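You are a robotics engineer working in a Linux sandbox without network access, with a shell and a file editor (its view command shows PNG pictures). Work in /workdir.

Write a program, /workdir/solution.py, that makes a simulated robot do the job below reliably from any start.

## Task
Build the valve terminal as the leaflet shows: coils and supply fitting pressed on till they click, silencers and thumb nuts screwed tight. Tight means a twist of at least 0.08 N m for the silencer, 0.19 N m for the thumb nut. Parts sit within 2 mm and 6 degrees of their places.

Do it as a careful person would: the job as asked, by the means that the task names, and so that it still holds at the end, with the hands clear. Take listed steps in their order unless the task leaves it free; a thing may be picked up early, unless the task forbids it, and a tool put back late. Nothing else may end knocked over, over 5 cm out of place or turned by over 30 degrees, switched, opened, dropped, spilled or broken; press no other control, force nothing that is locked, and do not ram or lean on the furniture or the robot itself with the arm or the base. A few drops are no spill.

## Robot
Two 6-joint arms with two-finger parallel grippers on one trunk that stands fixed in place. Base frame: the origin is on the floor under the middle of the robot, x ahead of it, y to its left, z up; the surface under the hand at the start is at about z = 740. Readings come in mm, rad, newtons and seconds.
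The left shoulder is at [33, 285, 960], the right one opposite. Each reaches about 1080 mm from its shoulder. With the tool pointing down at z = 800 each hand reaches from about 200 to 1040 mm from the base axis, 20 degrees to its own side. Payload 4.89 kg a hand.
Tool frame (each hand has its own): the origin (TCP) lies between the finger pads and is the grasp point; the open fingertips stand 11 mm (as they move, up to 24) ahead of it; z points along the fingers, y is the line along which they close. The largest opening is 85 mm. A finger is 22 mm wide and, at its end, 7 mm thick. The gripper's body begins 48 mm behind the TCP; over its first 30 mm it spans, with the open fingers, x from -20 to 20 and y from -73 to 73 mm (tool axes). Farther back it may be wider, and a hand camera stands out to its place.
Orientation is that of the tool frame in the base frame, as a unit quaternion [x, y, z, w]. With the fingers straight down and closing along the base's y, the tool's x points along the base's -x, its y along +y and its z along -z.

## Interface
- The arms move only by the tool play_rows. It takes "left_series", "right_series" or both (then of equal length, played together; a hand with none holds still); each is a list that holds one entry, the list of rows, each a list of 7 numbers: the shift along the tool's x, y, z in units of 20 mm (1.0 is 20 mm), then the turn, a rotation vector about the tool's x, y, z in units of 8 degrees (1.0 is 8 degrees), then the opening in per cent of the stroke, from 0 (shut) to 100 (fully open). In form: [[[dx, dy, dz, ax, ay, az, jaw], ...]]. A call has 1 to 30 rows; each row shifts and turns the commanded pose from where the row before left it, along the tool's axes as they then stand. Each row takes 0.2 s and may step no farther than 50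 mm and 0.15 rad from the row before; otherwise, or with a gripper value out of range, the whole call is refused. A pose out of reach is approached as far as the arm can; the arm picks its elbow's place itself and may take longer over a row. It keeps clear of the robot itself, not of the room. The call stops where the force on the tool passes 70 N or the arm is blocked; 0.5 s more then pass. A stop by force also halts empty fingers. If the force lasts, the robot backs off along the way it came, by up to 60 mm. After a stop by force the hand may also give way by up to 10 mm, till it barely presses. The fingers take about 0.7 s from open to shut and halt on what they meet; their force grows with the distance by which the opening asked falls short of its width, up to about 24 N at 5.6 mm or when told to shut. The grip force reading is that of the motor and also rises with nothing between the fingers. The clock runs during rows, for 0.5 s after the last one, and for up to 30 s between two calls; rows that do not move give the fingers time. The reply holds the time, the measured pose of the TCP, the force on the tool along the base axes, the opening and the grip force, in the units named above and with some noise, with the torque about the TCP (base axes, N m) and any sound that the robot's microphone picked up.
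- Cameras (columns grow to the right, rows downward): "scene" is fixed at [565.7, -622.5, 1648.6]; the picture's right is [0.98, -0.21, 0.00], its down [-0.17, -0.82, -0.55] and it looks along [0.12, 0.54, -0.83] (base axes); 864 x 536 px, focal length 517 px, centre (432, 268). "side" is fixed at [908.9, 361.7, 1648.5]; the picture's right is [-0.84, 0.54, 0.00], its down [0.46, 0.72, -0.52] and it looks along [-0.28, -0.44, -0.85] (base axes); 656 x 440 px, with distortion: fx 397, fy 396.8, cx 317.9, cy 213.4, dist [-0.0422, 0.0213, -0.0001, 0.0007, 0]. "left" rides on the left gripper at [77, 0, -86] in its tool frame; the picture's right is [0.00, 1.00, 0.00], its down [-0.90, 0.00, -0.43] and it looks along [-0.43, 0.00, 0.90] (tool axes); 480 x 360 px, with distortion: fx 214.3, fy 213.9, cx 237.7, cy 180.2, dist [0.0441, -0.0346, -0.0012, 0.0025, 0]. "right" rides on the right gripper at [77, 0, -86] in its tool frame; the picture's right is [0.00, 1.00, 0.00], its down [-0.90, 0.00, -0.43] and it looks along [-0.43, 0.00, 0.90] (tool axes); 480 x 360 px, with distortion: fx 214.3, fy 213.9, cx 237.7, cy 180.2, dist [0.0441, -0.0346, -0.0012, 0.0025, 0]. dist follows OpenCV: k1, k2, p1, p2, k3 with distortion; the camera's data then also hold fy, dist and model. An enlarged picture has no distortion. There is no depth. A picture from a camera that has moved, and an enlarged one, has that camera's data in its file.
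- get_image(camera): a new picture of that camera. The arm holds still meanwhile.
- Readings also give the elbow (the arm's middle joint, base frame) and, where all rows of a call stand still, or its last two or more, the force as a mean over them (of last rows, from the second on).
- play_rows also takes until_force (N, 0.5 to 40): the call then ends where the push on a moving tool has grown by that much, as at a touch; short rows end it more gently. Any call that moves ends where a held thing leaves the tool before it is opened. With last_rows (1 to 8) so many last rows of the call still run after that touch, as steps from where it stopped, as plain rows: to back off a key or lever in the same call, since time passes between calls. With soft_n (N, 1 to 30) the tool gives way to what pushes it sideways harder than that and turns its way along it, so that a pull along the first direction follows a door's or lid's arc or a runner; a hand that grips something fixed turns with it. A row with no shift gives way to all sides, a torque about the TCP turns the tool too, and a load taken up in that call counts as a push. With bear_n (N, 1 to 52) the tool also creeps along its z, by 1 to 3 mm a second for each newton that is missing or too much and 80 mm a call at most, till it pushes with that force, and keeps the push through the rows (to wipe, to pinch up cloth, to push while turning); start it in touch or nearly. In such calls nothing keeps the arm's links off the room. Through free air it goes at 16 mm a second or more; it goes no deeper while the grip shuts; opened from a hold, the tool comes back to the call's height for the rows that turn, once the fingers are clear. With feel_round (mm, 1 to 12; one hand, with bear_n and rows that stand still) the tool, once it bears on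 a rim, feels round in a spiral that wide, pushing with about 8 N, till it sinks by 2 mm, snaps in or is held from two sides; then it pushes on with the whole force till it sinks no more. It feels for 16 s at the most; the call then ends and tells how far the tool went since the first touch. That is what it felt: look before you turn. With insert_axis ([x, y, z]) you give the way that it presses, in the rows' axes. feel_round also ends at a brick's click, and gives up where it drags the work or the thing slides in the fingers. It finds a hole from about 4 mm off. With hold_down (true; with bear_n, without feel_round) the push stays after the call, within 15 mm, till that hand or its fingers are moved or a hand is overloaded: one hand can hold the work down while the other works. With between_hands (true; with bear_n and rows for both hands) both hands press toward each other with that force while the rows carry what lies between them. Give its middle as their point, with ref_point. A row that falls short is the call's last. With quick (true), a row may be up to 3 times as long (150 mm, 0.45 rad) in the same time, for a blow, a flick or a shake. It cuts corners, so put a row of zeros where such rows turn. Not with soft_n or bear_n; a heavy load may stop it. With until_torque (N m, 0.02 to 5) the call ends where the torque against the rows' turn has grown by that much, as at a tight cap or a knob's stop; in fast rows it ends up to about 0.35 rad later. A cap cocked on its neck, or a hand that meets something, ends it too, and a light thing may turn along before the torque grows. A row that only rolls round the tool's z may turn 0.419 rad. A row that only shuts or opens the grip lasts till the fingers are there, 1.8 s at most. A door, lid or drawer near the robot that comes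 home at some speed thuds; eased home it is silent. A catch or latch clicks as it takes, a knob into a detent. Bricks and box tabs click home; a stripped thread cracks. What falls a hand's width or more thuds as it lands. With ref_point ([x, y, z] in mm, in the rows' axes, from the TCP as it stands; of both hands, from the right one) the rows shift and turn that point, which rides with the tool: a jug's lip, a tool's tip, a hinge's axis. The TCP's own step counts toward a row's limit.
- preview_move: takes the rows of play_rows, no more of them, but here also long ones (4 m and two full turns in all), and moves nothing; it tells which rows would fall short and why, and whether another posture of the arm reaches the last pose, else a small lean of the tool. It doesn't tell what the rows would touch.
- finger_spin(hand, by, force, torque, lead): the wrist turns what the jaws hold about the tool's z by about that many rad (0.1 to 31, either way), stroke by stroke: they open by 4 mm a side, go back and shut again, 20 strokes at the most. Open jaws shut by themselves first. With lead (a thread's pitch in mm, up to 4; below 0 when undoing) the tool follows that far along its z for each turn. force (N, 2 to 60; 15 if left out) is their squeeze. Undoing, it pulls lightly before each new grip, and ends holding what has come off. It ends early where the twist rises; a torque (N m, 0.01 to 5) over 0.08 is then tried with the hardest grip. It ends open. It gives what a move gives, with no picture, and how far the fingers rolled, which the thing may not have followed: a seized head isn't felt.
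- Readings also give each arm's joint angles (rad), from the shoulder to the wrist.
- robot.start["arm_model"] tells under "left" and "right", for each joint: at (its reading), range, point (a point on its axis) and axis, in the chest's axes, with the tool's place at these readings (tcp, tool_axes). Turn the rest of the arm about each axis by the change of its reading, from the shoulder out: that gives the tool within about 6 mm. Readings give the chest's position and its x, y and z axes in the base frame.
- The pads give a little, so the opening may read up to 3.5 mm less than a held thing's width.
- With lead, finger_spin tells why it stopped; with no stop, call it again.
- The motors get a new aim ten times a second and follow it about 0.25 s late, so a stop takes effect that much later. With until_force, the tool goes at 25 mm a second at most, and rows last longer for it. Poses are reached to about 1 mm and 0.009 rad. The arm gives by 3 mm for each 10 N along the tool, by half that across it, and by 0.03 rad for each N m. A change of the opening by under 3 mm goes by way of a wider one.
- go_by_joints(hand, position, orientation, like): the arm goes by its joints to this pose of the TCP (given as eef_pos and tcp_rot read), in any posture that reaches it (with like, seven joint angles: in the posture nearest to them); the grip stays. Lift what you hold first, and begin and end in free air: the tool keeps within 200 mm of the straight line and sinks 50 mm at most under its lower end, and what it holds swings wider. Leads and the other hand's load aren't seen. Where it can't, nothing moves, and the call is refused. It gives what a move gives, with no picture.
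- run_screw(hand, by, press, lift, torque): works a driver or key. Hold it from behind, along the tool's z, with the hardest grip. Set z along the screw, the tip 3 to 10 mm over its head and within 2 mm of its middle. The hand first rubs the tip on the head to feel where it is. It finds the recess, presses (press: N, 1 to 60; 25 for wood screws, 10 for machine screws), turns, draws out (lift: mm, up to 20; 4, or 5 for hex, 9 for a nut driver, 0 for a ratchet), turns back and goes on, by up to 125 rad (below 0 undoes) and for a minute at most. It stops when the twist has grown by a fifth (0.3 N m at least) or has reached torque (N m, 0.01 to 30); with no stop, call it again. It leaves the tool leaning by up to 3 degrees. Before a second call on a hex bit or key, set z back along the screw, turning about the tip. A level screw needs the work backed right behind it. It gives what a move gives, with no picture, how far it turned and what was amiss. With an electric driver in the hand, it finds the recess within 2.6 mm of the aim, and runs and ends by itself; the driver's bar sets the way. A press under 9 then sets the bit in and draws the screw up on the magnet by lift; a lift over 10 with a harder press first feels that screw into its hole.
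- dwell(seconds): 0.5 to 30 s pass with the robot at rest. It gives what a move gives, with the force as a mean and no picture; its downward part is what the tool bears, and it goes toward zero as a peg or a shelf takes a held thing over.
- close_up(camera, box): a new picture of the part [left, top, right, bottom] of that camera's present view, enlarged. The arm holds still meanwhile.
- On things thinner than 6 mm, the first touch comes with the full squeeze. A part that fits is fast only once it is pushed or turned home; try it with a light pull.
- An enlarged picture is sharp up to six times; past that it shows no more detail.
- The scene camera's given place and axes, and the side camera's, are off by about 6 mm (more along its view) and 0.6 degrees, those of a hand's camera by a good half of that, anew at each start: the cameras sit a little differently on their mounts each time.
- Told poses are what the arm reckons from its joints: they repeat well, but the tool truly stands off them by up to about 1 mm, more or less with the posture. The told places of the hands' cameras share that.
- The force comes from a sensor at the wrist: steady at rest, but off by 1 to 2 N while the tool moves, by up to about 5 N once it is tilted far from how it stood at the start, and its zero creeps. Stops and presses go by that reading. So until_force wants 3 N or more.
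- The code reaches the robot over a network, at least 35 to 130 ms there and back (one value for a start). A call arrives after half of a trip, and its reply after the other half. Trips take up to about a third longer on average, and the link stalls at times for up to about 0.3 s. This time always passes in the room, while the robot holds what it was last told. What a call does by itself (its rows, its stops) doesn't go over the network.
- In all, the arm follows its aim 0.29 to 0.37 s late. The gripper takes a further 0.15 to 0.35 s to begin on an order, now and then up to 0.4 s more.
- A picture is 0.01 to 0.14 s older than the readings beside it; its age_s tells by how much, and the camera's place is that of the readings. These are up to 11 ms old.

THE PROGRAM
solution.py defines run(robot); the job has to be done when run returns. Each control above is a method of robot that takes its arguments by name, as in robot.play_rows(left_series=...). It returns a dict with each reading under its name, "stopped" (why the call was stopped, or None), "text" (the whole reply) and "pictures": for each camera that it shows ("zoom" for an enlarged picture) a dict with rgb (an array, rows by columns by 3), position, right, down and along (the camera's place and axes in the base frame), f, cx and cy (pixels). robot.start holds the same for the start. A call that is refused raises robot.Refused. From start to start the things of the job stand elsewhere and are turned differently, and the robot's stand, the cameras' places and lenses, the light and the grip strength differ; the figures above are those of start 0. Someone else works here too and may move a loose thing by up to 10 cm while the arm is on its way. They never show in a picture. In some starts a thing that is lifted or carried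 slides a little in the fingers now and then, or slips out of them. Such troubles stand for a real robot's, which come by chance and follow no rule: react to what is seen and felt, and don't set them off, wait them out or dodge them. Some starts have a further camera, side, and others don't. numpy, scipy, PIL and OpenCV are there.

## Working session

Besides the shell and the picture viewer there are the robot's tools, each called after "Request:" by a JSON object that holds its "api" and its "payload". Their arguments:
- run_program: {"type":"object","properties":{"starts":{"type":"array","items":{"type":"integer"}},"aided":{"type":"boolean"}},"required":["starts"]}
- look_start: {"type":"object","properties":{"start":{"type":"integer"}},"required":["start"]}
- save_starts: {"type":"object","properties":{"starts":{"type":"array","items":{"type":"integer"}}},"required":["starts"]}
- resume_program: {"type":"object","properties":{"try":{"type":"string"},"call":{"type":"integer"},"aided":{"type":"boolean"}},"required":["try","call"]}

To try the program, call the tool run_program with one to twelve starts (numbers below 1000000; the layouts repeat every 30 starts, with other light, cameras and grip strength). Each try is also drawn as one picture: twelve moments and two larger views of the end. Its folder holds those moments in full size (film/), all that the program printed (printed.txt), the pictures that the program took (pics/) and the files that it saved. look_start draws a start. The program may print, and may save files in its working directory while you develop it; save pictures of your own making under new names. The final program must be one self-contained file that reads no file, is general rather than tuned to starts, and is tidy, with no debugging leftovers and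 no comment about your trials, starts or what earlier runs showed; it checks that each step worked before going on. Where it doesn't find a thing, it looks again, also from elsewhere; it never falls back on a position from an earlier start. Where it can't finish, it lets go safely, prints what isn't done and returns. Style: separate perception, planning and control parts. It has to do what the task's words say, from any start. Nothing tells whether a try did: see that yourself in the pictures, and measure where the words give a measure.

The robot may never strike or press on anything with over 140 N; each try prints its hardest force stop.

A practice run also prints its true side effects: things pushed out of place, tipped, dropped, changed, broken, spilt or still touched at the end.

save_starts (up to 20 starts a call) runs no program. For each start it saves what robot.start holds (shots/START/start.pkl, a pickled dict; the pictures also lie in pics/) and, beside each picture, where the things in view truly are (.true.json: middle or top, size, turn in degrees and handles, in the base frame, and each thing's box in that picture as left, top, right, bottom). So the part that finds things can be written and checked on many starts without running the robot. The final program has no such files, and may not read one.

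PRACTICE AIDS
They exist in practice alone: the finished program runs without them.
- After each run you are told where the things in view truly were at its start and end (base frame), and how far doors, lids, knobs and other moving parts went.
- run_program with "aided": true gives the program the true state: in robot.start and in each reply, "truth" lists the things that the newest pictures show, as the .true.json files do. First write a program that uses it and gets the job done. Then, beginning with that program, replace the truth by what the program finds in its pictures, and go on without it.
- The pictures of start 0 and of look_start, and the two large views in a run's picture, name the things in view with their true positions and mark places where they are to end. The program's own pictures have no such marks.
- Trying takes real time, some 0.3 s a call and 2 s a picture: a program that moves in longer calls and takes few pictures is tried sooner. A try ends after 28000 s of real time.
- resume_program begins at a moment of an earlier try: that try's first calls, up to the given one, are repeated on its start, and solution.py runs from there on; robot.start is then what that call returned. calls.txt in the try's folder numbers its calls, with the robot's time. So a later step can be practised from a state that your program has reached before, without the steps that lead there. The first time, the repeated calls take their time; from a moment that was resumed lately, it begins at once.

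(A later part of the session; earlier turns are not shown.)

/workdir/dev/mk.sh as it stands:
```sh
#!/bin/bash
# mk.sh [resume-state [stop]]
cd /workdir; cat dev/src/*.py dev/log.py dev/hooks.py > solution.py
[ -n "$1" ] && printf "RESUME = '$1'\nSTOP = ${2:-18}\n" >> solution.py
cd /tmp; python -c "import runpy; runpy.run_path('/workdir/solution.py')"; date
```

```bash
cd /workdir; sed -n 290,600p dev/src/6_job.py; cat dev/log.py dev/hooks.py
```

```text
    def gets_hemmed_in(self, part):
        """Whether the valves and coils, once built in, would stand in the way of grasping this part."""
        ground = self.world.ground
        now, later = (reachable_grasps(part, relief, self.arms)
                      for relief in (ground, self.finished(ground, before=self.last_seat(CLAMP_BAR))))
        return bool(part.known and now and (not later or later[0][0] > now[0][0] + 15) and self.aside(part))


class Job:
    """Builds the terminal seat by seat."""

    def __init__(self, robot):
        self.robot, self.cell, self.planner = robot, Cell(robot), None
        self.part = None    # the part that is being handled
        self.hold = None    # its pose in the tool's frame while it is held

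    @property
    def world(self):
        return self.cell.world

    def approach(self, plan):
        """Brings a hand over the part and plans its transfer from what the hand sees there."""
        transfer = plan()
        for _ in range(4):
            if not transfer:
                break
            arm = transfer.arm
            over = arm.kinematics.pulled_in(raised(transfer.grasp.tool, 55))
            self.cell.travel(arm, over, max(transfer.grasp.opening, 45))
            if not self.cell.look_at(arm, self.part):
                raise Trouble(f"the {self.part.kind.name} isn't where it was")
            earlier, transfer = transfer, plan()
            change = step_between(earlier.grasp.tool, transfer.grasp.tool) if transfer else None
            if transfer and transfer.arm is arm and norm(change[:3]) < 15 and norm(change[3:]) < 0.3:
                return transfer
        if not transfer:
            raise Trouble(f"there is no way to grasp the {self.part.kind.name}")
        return transfer

    def grasp(self, arm, grasp):
        name = self.part.kind.name
        self.cell.travel(arm, raised(grasp.tool, 25), grasp.opening)
        arm.trim(raised(grasp.tool, 25))
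        if arm.lower(arm.aim[2, 3] - grasp.tool[2, 3], 5, 2.5):
            if arm.tool[2, 3] - grasp.tool[2, 3] > 2.5:
                raise Trouble(f"the fingers met something beside the {name}")
            arm.lift(1)
        hold = shift(0, -apply(inverse(arm.tool), grasp.tool[:3, 3])[1], 0) @ inverse(arm.tool) @ grasp.pose
        arm.set_jaw(0)
        if not -4 < arm.opening - grasp.width < 3 and (grasp.exact or not arm.holding):
            arm.set_jaw(grasp.opening)
            raise Trouble(f"the fingers missed the {name}")
        self.hold = hold

    def check_hold(self, arm):
        self.part.pose = arm.tool @ self.hold
        if not arm.holding:
            raise Trouble(f"the {self.part.kind.name} slipped out")

    def carry(self, arm, pose):
        """Takes the held part to that pose and sees how it then sits in the fingers."""
        body = self.part.kind.body
        self.check_hold(arm)
        self.cell.travel(arm, pose @ inverse(self.hold), held=self.part)
        self.check_hold(arm)
        hold, score = measure_hold(body, self.hold, arm.photograph(apply(self.part.pose, body.corners), 6))
        if score > POSSIBLE:
            self.hold = hold
        self.check_hold(arm)

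    def let_go(self, arm, wider):
        self.part.pose, self.hold = arm.tool @ self.hold, None
        arm.set_jaw(arm.opening + wider)
        arm.lift(50)

    def set_down(self, arm, target):
        """Puts the held part on the bench."""
        self.carry(arm, raised(target, 15))
        tool = raised(target, 15) @ inverse(self.hold)
        if tilt(tool) > 115 and reaches(arm.kinematics, self.world.relief(self.part), raised(tool, -10)):
            arm.go(tool)
        arm.lower(25, 4)
        self.let_go(arm, 8)

    def aim(self, arm, seat, target):
        """The pose of the tool that puts the held part in its seat, from what the hand sees just above it."""
        self.carry(arm, raised(target, seat.entry + 10))
        tool = self.cell.locate(arm, self.planner.base(seat), target[:3, 3]) @ target @ inverse(self.hold)
        if not (self.world.relief(self.part).clears(raised(tool, 1.5), arm.opening, 1) and
                arm.kinematics.spare(raised(tool, seat.entry)) > 0):
            raise Trouble(f"the {seat.kind.name} has slid too far in the fingers")
        return tool

    def feel_in(self, arm, seat, tool, hops):
        """Lowers the part onto its seat; where it stands on the rim, lifts it and tries close by.
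        Tells whether it has gone on."""
        across = unit(tool[:3, 1] * (1, 1, 0))
        for x, y in hops:
            start = shift(*(x * np.cross(across, UP) + y * across)) @ raised(tool, seat.entry + 3)
            arm.follow([raised(arm.aim, max(0, start[2, 3] - arm.aim[2, 3])), *arm.kinematics.line(arm.aim, start, 40)])
            arm.trim(start)
            for force in (4, 5, 7, 9):
                before = arm.tool[2, 3] - tool[2, 3]
                arm.lower(before + 5, force)
                self.check_hold(arm)
                height = arm.tool[2, 3] - tool[2, 3]
                if height < seat.play or arm.clicked:
                    return True
                if before - height < 0.5 and height > seat.entry - 2.5:
                    break
        return False

    def put_on(self, arm, seat, target):
        """Puts the held part on its seat. Returns its pose when it is all the way home."""
        arm.lift(30)
        for count in (5, 25):
            tool = self.aim(arm, seat, target)
            if self.feel_in(arm, seat, tool, HOPS[:count]):
                return tool @ self.hold
        raise Trouble(f"the {seat.kind.name} didn't go onto its seat")

    def press_home(self, arm, home):
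        """Presses the part on till it clicks: in the grip, and if need be with the fingertips from above."""
        for force in (8, 14):
            if not arm.clicked:
                arm.lower(10, force, 1.0)
        self.let_go(arm, 4)
        if not arm.clicked:
            top = apply(home, (0, 0, self.part.kind.body.high[:, 2].max()))
            touching = make_pose(top, arm.aim[:3, :3]) @ shift(0, 0, -tip_reach(0))
            arm.set_jaw(0)
            arm.go(raised(touching, 12))
            arm.lower(35, 35, 1.0)
            gap = arm.tool[2, 3] - touching[2, 3]
            arm.lift(45)
            arm.set_jaw(45)
            if not arm.clicked and abs(gap) > 1.2:
                raise Trouble(f"the {self.part.kind.name} didn't click")

    def screw_tight(self, arm, seat, home):
        """Turns the part till it is tight, and once more from a fresh grip to be sure of it."""
        width, tight = arm.opening, 0
        for margin in (0.055,) * 6 + (0.03,) * 4:
            upright = shift(*home[:2, 3], arm.tool[2, 3]) @ pointing_down(heading(-arm.tool[:3, 0]))
            error = step_between(arm.tool, upright)
            if arm.jaw > 0 or norm(error[:3]) > 1.5 or norm(error[3:]) > 0.04:
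                arm.set_jaw(width + 8)
                arm.go(upright)
                arm.trim(upright)
            tight += arm.spin(31, seat.torque + margin, THREAD_PITCH) > seat.torque + 0.02
            if tight == 2 or arm.opening < width:
                break
        self.hold = inverse(arm.tool) @ home
        self.let_go(arm, 3)
        if tight < 2:
            raise Trouble(f"the {seat.kind.name} didn't get tight")

    def confirm(self, arm, seat):
        """Checks in a picture that the part sits in its place."""
        part, goal = self.part, self.planner.goal(seat)
        offset = self.cell.locate(arm, self.planner.base(seat), goal[:3, 3])
        view = arm.photograph(apply(goal, part.kind.body.corners), 12)
        seen = refine(part.kind, offset @ goal, [view], self.world.things(part))
        part.pose = inverse(offset) @ seen.pose
        if seen.score < POSSIBLE or not self.planner.is_in(part, seat):
            raise Trouble(f"the {part.kind.name} isn't in its place")
        part.pose, part.fast = goal, bool(seat.snaps or seat.torque)
        self.planner.built[seat] = part

    def move(self, part, plan, seat=None):
        """Carries out one transfer: onto the seat, or to another place on the bench."""
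        self.part = part
        arm, grasp, target, final, _ = self.approach(plan)
        on_seat = final and self.planner.is_in(part, seat)
        if not on_seat or seat.snaps or seat.torque:
            self.grasp(arm, grasp)
            arm.sounds = ""
            if not final:
                arm.lift(30)
                self.set_down(arm, target)
                return
            home = shift(*part.pose[:2, 3], target[2, 3]) if on_seat else self.put_on(arm, seat, target)
            if seat.snaps:
                self.press_home(arm, home)
            elif seat.torque:
                self.screw_tight(arm, seat, home)
            else:
                self.let_go(arm, 4)
        self.confirm(arm, seat)

    def working_arm(self):
        return max(self.cell.arms, key=lambda arm: norm(arm.aim[:3, 3] - arm.home[:3, 3]))

    def empty_hand(self):
        """Gets the working hand clear, and puts down what it holds."""
        arm = self.working_arm()
        if arm.aim[2, 3] < BENCH_Z + 130:
            arm.lift(40)
        if self.hold is None:
            return
        self.part.pose = arm.tool @ self.hold
        if not arm.holding:
            self.part.known, self.hold = False, None
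            return
        relief = self.world.relief(self.part)
        spots = relay_spots(self.part, arm.tool, self.planner.finished(relief), [arm], self.world.bench)
        spots = [(spot, cost) for spot, cost in spots if norm((spot - self.part.middle)[:2]) > 50]
        target = plan_set_down(self.part, self.hold, arm, spots, relief)
        if target is None:
            arm.lower(arm.aim[2, 3] - BENCH_Z, 4, 2.5)
            self.let_go(arm, 4)
        else:
            self.set_down(arm, target)

    def recover(self):
        """Empties the hand and looks how things stand where the trouble was."""
        place, planner = self.working_arm().tool[:3, 3], self.planner
        self.empty_hand()
        if self.part and not self.part.known:
            self.cell.search(self.part, planner.goal(planner.open_seats()[0]))
        elif self.part:
            self.cell.review(place)
        for seat, part in list(planner.built.items()):
            if planner.is_in(part, seat):
                part.pose = planner.goal(seat)
            else:
                del planner.built[seat]

    def attempt(self, action):
        """Tries the action once, and recovers from any trouble that it meets."""
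        self.part = None
        for step in [action] + [self.recover] * 4:
            try:
                return step()
            except (Trouble, self.robot.Refused) as trouble:
                print(f"Trouble: {trouble}")
        raise Lost("the hand can't get clear")

    def advance(self, seat):
        for part in self.world.parts:
            if part.kind is seat.kind and not part.known:
                self.cell.search(part, self.planner.goal(seat))
        self.move(*self.planner.choose(seat), seat)

    def make_room(self):
        for part in self.planner.loose():
            for _ in range(3):
                if self.planner.gets_hemmed_in(part):
                    self.attempt(partial(self.move, part, partial(self.planner.aside, part)))

    def build(self):
        steps = self.cell.survey()
        self.planner = Planner(self.world, self.cell.arms, steps)
        self.fill_seats(first_valve=steps[2][0])

    def fill_seats(self, first_valve):
        tries = Counter()
        while self.planner.open_seats():
            seat = self.planner.open_seats()[0]
            if seat is first_valve and not tries[seat]:
                self.make_room()
            tries[seat] += 1
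            if tries[seat] > ATTEMPTS:
                raise Lost(f"too many tries with the {seat.kind.name} have failed")
            self.attempt(partial(self.advance, seat))

    def finish(self):
        """Leaves both hands empty and clear, and says what isn't done."""
        for action in (self.empty_hand, *(partial(self.cell.park, arm) for arm in self.cell.arms)):
            try:
                action()
            except (Trouble, self.robot.Refused) as trouble:
                print(f"While clearing up: {trouble}")
        missing = [seat.kind.name for seat in self.planner.open_seats()] if self.planner else ["everything"]
        print(f"Not done: {', '.join(missing)}." if missing else "The valve terminal is built.")


def run(robot):
    job = Job(robot)
    try:
        job.build()
    except (Trouble, Lost, robot.Refused) as trouble:
        print(f"Giving up: {trouble}")
    finally:
        job.finish()

# ---- dev logging ----
import pickle, time as _time, traceback
np.set_printoptions(precision=2, suppress=True, linewidth=200)
_LOG = open('log.txt', 'w', buffering=1)
def log(*a): print(*[round(float(x), 2) if isinstance(x, (float, np.floating)) else x for x in a], file=_LOG)
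def sb(a, b): return step_between(a, b) * [1, 1, 1, 57.3, 57.3, 57.3]
class Spy:
    def __init__(s, r): s.r, s.start, s.Refused, s.n, s.t0 = r, r.start, r.Refused, 0, _time.time()
    def __getattr__(s, name):
        def call(**k):
            try: rep = getattr(s.r, name)(**k)
            except Exception as e: log('REFUSED', name, e); raise
            s.n += 1; s.last = rep
            h = k.get('hand') or k.get('camera') or ('left' if 'left_series' in k else 'right')
            if name not in ('close_up', 'get_image'):
                opts = {a: b for a, b in k.items() if 'series' not in a and a != 'hand'}
                extra = [l for l in rep['text'].split('\n') if l.strip() and not l.startswith(('left_', 'right_', 'time', 'chest', 'left joints', 'right joints'))]
                extra = [l.replace('the force on the tool changed by as much as was asked', 'FORCE').replace("; the commanded pose now lies on the row's line, as far along as the tool got", '').replace(' (left hand)', '').replace(' (right hand)', '') for l in extra]
                rows = k.get(h + '_series', [[]])[0]
                log(f"   #{s.n} {rep['time']:.0f}s {h[0]} {name if name != 'play_rows' else len(rows)}", opts or '', np.array(rep[h + '_eef_pos']), 'F', np.array(rep[h + '_wrist_force']), 'Tz', rep[h + '_torque'][2], 'w', rep[h + '_gripper_width'], ' / '.join(extra)[:260])
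            return rep
        return call
_N = [0]
def snap(tag, v, things, others=()):
    im = cv2.resize(np.ascontiguousarray(v.rgb[:, :, ::-1]), None, fx=1.5, fy=1.5, interpolation=cv2.INTER_CUBIC)
    for body, pose in things:
        o = visible_outline(v, body, pose, [t for t in others if t.body is not body or not np.allclose(t.pose, pose, atol=5)])
        if len(o.points) > 2:
            m = match_edges(v, o, pose, .8); h = m.strength * ramp(np.abs(misfit(v, m, pose)) / (0.8 + 0.25 * m.scale), 2, 1)
            for q, k in zip((v.project(apply(pose, o.points)) + .5) * 1.5 - .5, h): cv2.circle(im, tuple(np.int32(q * 16)), 18, (255 * (1 - k), 255 * k, 255 * (1 - k)), -1, cv2.LINE_AA, 4)
    _N[0] += 1; cv2.imwrite(f'd{_N[0]:03d}_{tag}.jpg', im)

# ---- dev hooks ----
import builtins as _b, random
def print(*a, file=None):
    if file is None: _b.print('!!', *[str(x).replace('; the commanded pose is now the measured one', '') for x in a], file=_LOG)
    else: _b.print(*a, file=file)
_last = {}
def _wrap(owner, name, after=None, before=None):
    real = owner[name] if isinstance(owner, dict) else getattr(owner, name)
    def f(*a, **k):
        c = before(*a, **k) if before else None
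        r = real(*a, **k)
        if after: after(r, c, *a, **k)
        return r
    owner.__setitem__(name, f) if isinstance(owner, dict) else setattr(owner, name, f)
def _fit(r, c, body, pose, views, *a, **k): _last.update(fit=(body, pose, r, views))
_wrap(globals(), 'fit', _fit)
_wrap(globals(), 'refine', lambda r, c, kind, pose, *a: _last.update(refine=(pose, r)))
_wrap(Arm, 'photograph', lambda r, c, *a, **k: _last.update(view=r))
def _raw(v): return dict(rgb=v.rgb, f=v.f, centre=v.centre, tool=v.tool, opening=v.opening), (v.camera.mount, v.camera.tint, v.camera.level)
def _state(job):
    W = job.world; built = {job.planner.seats.index(s): W.parts.index(p) for s, p in job.planner.built.items()} if job.planner else {}
    return dict(M=W.manifold, L=W.leaflet, order=_last['order'], parts=[(p.kind.name, p.pose, p.score, p.known, p.fast) for p in W.parts], built=built,
                cams=[(a.camera.mount, a.camera.tint, a.camera.level, a.jaw) for a in job.cell.arms], aims=[a.aim for a in job.cell.arms], truth=job.robot.last.get('truth'))
def _keep(tag, v, body, pose, others=(), prior=None):
    snap(tag, v, [Placed(body, pose)], others)
    name = [k.name for k in _KINDS.values() if k.body is body]
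    if name: pickle.dump((*_raw(v), name, pose, prior, _state(_last['job'])), open(f'd{_N[0]:03d}_{tag}.pkl', 'wb'))
_KINDS = {k.name: k for k in [SUPPLY_FITTING, SILENCERS, SEAL_PLATES, *VALVES.values(), COILS, CLAMP_BAR, THUMB_NUTS]}
def _s(p): return f'{p.kind.name}{p.middle.round()}t{tilt(p.pose):.0f}s{p.score:.2f}'
def _look(r, c, cell, arm, p): _keep('look', _last['view'], *p.placed, cell.world.things(p), c); log(f'look d{_N[0]}', _s(p), 'moved', sb(c, p.pose).round(1), r)
_wrap(Cell, 'look_at', _look, lambda cell, arm, p: p.pose)
def _hold(r, c, body, hold, v): _keep('hold', v, body, v.tool @ r[0], (), hold); log(f'hold d{_N[0]}', sb(hold, r[0]).round(1), r[1])
_wrap(globals(), 'measure_hold', _hold)
def _loc(r, c, cell, arm, things, *a):
    b, p, res, vs = _last['fit']; _keep('base', vs[0], b, res[0], [o for o in cell.world.things() if not any(o.pose is t.pose for t in things)]); log(f'base d{_N[0]}', sb(p, res[0]).round(1), res[1])
_wrap(Cell, 'locate', _loc)
_confirm = Job.confirm
def _conf(job, arm, seat):
    try: return _confirm(job, arm, seat)
    finally:
        p, r = _last['refine']; _keep('done', _last['view'], *r.placed, job.world.things(job.part), p); log(f'confirm d{_N[0]}', r.kind.name, sb(p, r.pose).round(1), r.score)
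Job.confirm = _conf
_wrap(Job, 'approach', lambda t, c, job, plan: log('pick', job.part.kind.name, t.arm.hand, 'final' if t.final else f'relay to {t.target[:3, 3].round()} tilt {tilt(t.target):.0f}', 'w', t.grasp.width, t.grasp.opening, 'lean', round(180 - tilt(t.grasp.tool)), 'cost', round(t.cost), '' if t.grasp.exact else 'rough'))
_wrap(Job, 'feel_in', lambda r, c, job, arm, seat, tool, hops: log('in', seat.kind.name, r, sb(tool, arm.tool)[:3].round(1), 'calls', job.robot.n - c), lambda job, *a: job.robot.n)
def _rev(views, c, cell, point, *a):
    _N[0] += 1; pickle.dump(([_raw(v) for v in views], c[1], _state(_last['job'])), open(f'd{_N[0]:03d}_views.pkl', 'wb'))
    log(f'review d{_N[0]}', point[:2].round(), len(views), f'{_time.process_time() - c[2]:.0f}s', *[_s(p) if p.known else 'GONE ' + p.kind.name for p, (k, m) in zip(cell.world.parts, c[0]) if k != p.known or norm(m - p.middle) > 4])
_wrap(Cell, 'review', _rev, lambda cell, *a: ([(p.known, p.middle) for p in cell.world.parts], _state(_last['job']), _time.process_time()))
_wrap(globals(), 'find_stray', lambda r, c, *a: log('stray', _s(r), f'{_time.process_time() - c:.0f}s'), lambda *a: _time.process_time())
def _fp(r, c, views, wanted, *a):
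    if len(wanted) == 18: pickle.dump(([_raw(v) for v in views], _state(_last['job']), None), open('d000_views.pkl', 'wb'))
_wrap(globals(), 'find_parts', _fp)
_wrap(Cell, 'survey', lambda r, c, cell: log('survey', sum(p.known for p in cell.world.parts), *[_s(p) for p in cell.world.parts if not p.sure]))
_wrap(Cell, 'calibrate', lambda r, c, cell, arm: log('calibrated', arm.hand, r[:3, 3], sb(CAMERA_MOUNT, arm.camera.mount), _last['fit'][2][1]))
_wrap(Cell, 'read_leaflet', lambda r, c, cell: (log('order', r), _last.update(order=r)))
def _dump(job, *a):
    if not job.planner or not job.robot.n: return
    log(f'== call {job.robot.n} built {len(job.planner.built)} sim {job.robot.last["time"]:.0f}s real {_time.time() - job.robot.t0:.0f}s cpu {_time.process_time():.0f}s')
    pickle.dump(_state(job), open(f'state{job.robot.n}.pkl', 'wb'))
def _before(job, *a):
    _dump(job)
    if len(job.planner.built) >= STOP or _time.time() - job.robot.t0 > LIMIT: raise Lost('dev stop')
_wrap(Job, 'attempt', before=_before)
_wrap(Job, 'finish', before=_dump)
_wrap(Job, '__init__', lambda r, c, job, robot: _last.update(job=job))
_run = run
RESUME, STOP, LIMIT = None, 99, 3000
def run(robot):
    robot = Spy(robot); robot.last = robot.start
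    if not RESUME: return _run(robot)
    first = pickle.load(open(f"/workdir/shots/{int(RESUME.split('start')[1].split('/')[0]) % 30}/start.pkl", 'rb'))
    robot.start = {**first, **robot.start, 'pictures': first['pictures']}
    d = pickle.load(open('/workdir/runs/' + RESUME, 'rb')); _last['order'] = d['order']
    job = Job(robot); W = job.cell.world = World(d['M'], d['L']); steps = leaflet_steps(d['order']); job.planner = Planner(W, job.cell.arms, steps)
    W.parts = [Part(_KINDS[n], *r) for n, *r in d['parts']]; job.planner.built = {job.planner.seats[i]: W.parts[j] for i, j in d['built'].items()}
    for a, c in zip(job.cell.arms, d['cams']): a.camera.mount, a.camera.tint, a.camera.level, a.jaw = c
    if 'experiment' in globals(): return experiment(job)
    try: job.fill_seats(steps[2][0])
    except Lost as e: print('Giving up', e)
    job.finish()
```

```bash
cd /workdir; cat dev/data.py dev/ed.py dev/tfind.py dev/tplan.py; dev/mk.sh
```

```text
import sys,glob,pickle,os,types
import numpy as np, cv2
sys.path.insert(0,'/workdir/dev')
def source(parts='*'):
    return ''.join(open(f).read() for f in sorted(glob.glob('/workdir/dev/src/*.py')))
_d=f'/tmp/S{os.getpid()}'; os.makedirs(_d,exist_ok=True); open(_d+'/S.py','w').write(source()); sys.path.insert(0,_d)
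import S
from S import *
from truth import truth
np.set_printoptions(precision=2,suppress=True,linewidth=160)
def mkview(d,cam):
    v=View.__new__(View); v.rgb=d['rgb']; v.f=d['f']; v.centre=d['centre']; v.size=np.array(v.rgb.shape[1::-1]); v.tool=d['tool']; v.opening=d['opening']; v.camera=cam; return v
def runs():
    r={}
    for f in sorted(glob.glob('/workdir/runs/*/views.pkl')): r[int(f.split('start')[1].split('/')[0])]=os.path.dirname(f)
    return r
def load(s):
    p=runs()[s]; raw=pickle.load(open(p+'/views.pkl','rb')); cams={h:Camera() for h in('left','right')}
    V=[(h,t,mkview(d,cams[h])) for h,t,d in raw]
    if not os.path.exists(p+'/cal.pkl'):
        cal={}
        for h in cams:
            top=[v for a,t,v in V if a==h and t=='top'][0]
            cams[h].balance(top,grid(np.arange(580,921,10),np.arange(-280,281,10),[BENCH_Z])); M=find_manifold(top)
            M2,sc=calibrate(cams[h],[v for a,t,v in V if a==h and t=='calib'],M,[v for a,t,v in V if a==h and t=='pads'][0])
            cal[h]=(M2,cams[h].mount,cams[h].tint,cams[h].level)
        pickle.dump(cal,open(p+'/cal.pkl','wb'))
    cal=pickle.load(open(p+'/cal.pkl','rb'))
    for h in cams: _,cams[h].mount,cams[h].tint,cams[h].level=cal[h]
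    return V,{h:cal[h][0] for h in cal}
def ortho(views,Ms,z,xr,yr,res=1.0):
    xs=np.arange(xr[1],xr[0],-res); ys=np.arange(yr[1],yr[0],-res)
    P=grid(xs,ys,[z]); best=np.full(len(P),1e9); out=np.zeros((len(P),3),np.float32)
    for h,v in views:
        W=apply(Ms[h],P); px=v.project(W); ok=((px>1)&(px<v.size-2)).all(1)
        c=cv2.remap(np.float32(v.rgb)/v.grey,np.float32(px).reshape(len(xs),len(ys),2),None,cv2.INTER_CUBIC).reshape(-1,3)
        d=norm(W-v.eye); k=ok&(d<best); out[k]=c[k]; best[k]=d[k]
    return out.reshape(len(xs),len(ys),3)
def u8(im): return np.ascontiguousarray(np.uint8(np.clip(im*150,0,255))[:,:,::-1])
KINDS={k.name:k for k in [SUPPLY_FITTING,SILENCERS,SEAL_PLATES,*VALVES.values(),COILS,CLAMP_BAR,THUMB_NUTS]}
def hits(v,body,pose,others=(),size=320,reach=.8):
    o=visible_outline(v,body,pose,others)
    px=v.project(apply(pose,body.corners)); c=(px.min(0)+px.max(0))/2; z=size/(np.ptp(px,axis=0).max()*1.2+6)
    A=np.c_[z*np.eye(2),size/2-z*c]; im=cv2.warpAffine(np.ascontiguousarray(v.rgb[:,:,::-1]),A,(size,size),flags=cv2.INTER_CUBIC)
    if len(o.points)>2:
        m=match_edges(v,o,pose,reach); h=m.strength*ramp(np.abs(misfit(v,m,pose))/(0.8+0.25*m.scale),2,1)
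        for q,k in zip(v.project(apply(pose,o.points))*z+A[:,2],h): cv2.circle(im,tuple(np.int32(q*16)),18,(255*(1-k),255*k,255*(1-k)),-1,cv2.LINE_AA,4)
    return im
def sheet(ims,cols,f='/workdir/v/a.png'):
    ims=list(ims)
    while len(ims)%cols: ims.append(0*ims[0])
    cv2.imwrite(f,np.vstack([np.hstack(ims[i:i+cols]) for i in range(0,len(ims),cols)]))
def mkworld(d,s):
    W=World(d['M'],d['L']); W.parts=[Part(KINDS[n],*r) for n,*r in d['parts']]
    st=pickle.load(open(f'/workdir/shots/{s%30}/start.pkl','rb')); rob=types.SimpleNamespace(start=st); arms=[Arm(rob,'right'),Arm(rob,'left')]
    for a,aim in zip(arms,d.get('aims',())): a.aim=aim
    P=Planner(W,arms,leaflet_steps(d['order'])); P.built={P.seats[i]:W.parts[j] for i,j in d['built'].items()}
    return W,P
def mkviews(raw):
    cams={}
    return [mkview(d,cams.setdefault(c[2],Camera(*c))) for d,c in raw]
def ps(p): return f'{p.kind.name}{p.middle.round()}t{tilt(p.pose):.0f}s{p.score:.2f}' if p else None
def sno(f): return int(f.split('start')[1].split('/')[0])
def edit(f, *pairs):
    f = f if '/' in f else '/workdir/dev/src/' + f
    s=open(f).read()
    for a,b in pairs:
        if isinstance(a,tuple):
            i=s.index(a[0]); j=s.index(a[1],i) if a[1] else len(s); s=s[:i]+b+s[j:]
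        else:
            assert s.count(a)==1,(f,a,s.count(a)); s=s.replace(a,b)
    open(f,'w').write(s)
from data import *
import time
ALL=[SUPPLY_FITTING,*[SILENCERS]*2,*[SEAL_PLATES]*4,VALVES[BLUE],VALVES[BLUE],VALVES[RED],VALVES[GOLD],*[COILS]*4,CLAMP_BAR,*[THUMB_NUTS]*2]
def draw(v,things,sc=1):
    im=cv2.resize(np.ascontiguousarray(v.rgb[:,:,::-1]),None,fx=sc,fy=sc,interpolation=cv2.INTER_CUBIC)
    for b,p in things:
        if apply(inverse(v.pose),apply(p,b.middle))[2]<20: continue
        o=visible_outline(v,b,p)
        for q in (v.project(apply(p,o.points))+.5)*sc-.5: cv2.circle(im,tuple(np.int32(q*16)),8,(255,0,255),-1,cv2.LINE_AA,4)
    return im
if __name__=='__main__':
  for s in ([int(a) for a in sys.argv[1:]] or runs()):
    V,M=load(s); M=M['right']; B=shift(M[0,3],M[1,3],BENCH_Z)@turn('z',heading(M[:3,0]))
    t=time.time(); lv=[v for h,t_,v in V if t_=='leaflet'][0]; L=find_leaflet(lv,B); t1=time.time()-t
    known=World(M,L).fixed
    views=[v for h,t_,v in V if t_=='survey']
    n=[0]; real=S.recognise
    def rec(*a):
        n[0]+=1; t0=time.time(); r=real(*a)
        if os.environ.get("VERB"): print("  seed",apply(inverse(B),a[0].point).round(),r and (r.kind.name,round(r.score,2)),round(time.time()-t0,1),flush=True)
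        return r
    S.recognise=rec
    t=time.time(); F=find_parts(views,ALL,known,B); S.recognise=real
    print(s,'leaflet',apply(inverse(B),L[:3,3]).round(),round(heading(L[:3,1])-90,1),round(fit(LEAFLET,L,[lv],reaches=(3,))[1],2),f'{t1:.1f}s; parts',len(F),f'{time.time()-t:.0f}s seeds {n[0]}', 'min score %.2f'%min(p.score for p in F))
    for T in truth(s):
        c=[(norm(p.middle-T['centre']),i) for i,p in enumerate(F) if p.kind.name in T['name']]
        if not c or min(c)[0]>3: print('   MISS',T['name'],T['centre'],T['tilt'],c and round(min(c)[0],1))
    for p in F:
        tilt=angle_between(p.pose[:3,2],UP)
        if not p.sure or (tilt>5 and p.kind is not SEAL_PLATES): print('   ',p.kind.name,p.middle.round(),'tilt %.0f score %.2f'%(tilt,p.score))
    pickle.dump((L,[(p.kind.name,p.pose,p.score) for p in F]),open(runs()[s]+'/found.pkl','wb'))
from data import *
import time
def simulate(P,seat,maxn=6):
    txt=seat.kind.name.split()[-1][:3]+':'
    for k in range(maxn):
        try: p,plan=P.choose(seat)
        except (Trouble,Lost) as e:
            p=[q for q in P.world.parts if not q.known][0]; p.known=True; txt+=f'NONE{apply(inverse(P.world.bench),p.middle).round()}t{tilt(p.pose):.0f}'; break
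        T=plan(); txt+=('' if p.kind is seat.kind else f'({p.kind.name})')+f"{T.arm.hand[0]}{T.cost:.0f}"+(f"/{180-tilt(T.grasp.tool):.0f}°" if tilt(T.grasp.tool)<175 else '')+('' if T.final else f'>t{tilt(T.target):.0f} ')
        p.pose=T.target
        if 1<tilt(p.pose)<80: p.pose=resting(p.kind.body,p.kind.rests[0],heading(p.pose[:3,0]),p.middle)
        if T.final: break
    else: txt+='LOOP'
    return p,txt
def old(s):
    V,M=load(s); L,F=pickle.load(open(runs()[s]+'/found.pkl','rb'))
    return mkworld(dict(M=M['right'],L=L,order=(5,6,7,5),parts=F,built={}),s)
if __name__=='__main__':
  for s in ([int(a) for a in sys.argv[1:]] or runs()):
    if not os.path.exists(runs()[s]+'/found.pkl'): continue
    W,P=old(s); t=time.time(); out=[]
    for seat in P.seats:
        if seat is P.seats[7]:
            for p in P.loose():
                if P.gets_hemmed_in(p): p.pose=P.aside(p).target; out.append('room:'+p.kind.name)
        p,txt=simulate(P,seat); p.pose=P.goal(seat); P.built[seat]=p
        if len(txt)>7: out.append(txt)
    print(s,f'{time.time()-t:.0f}s',*out,flush=True)
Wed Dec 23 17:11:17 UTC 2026
```

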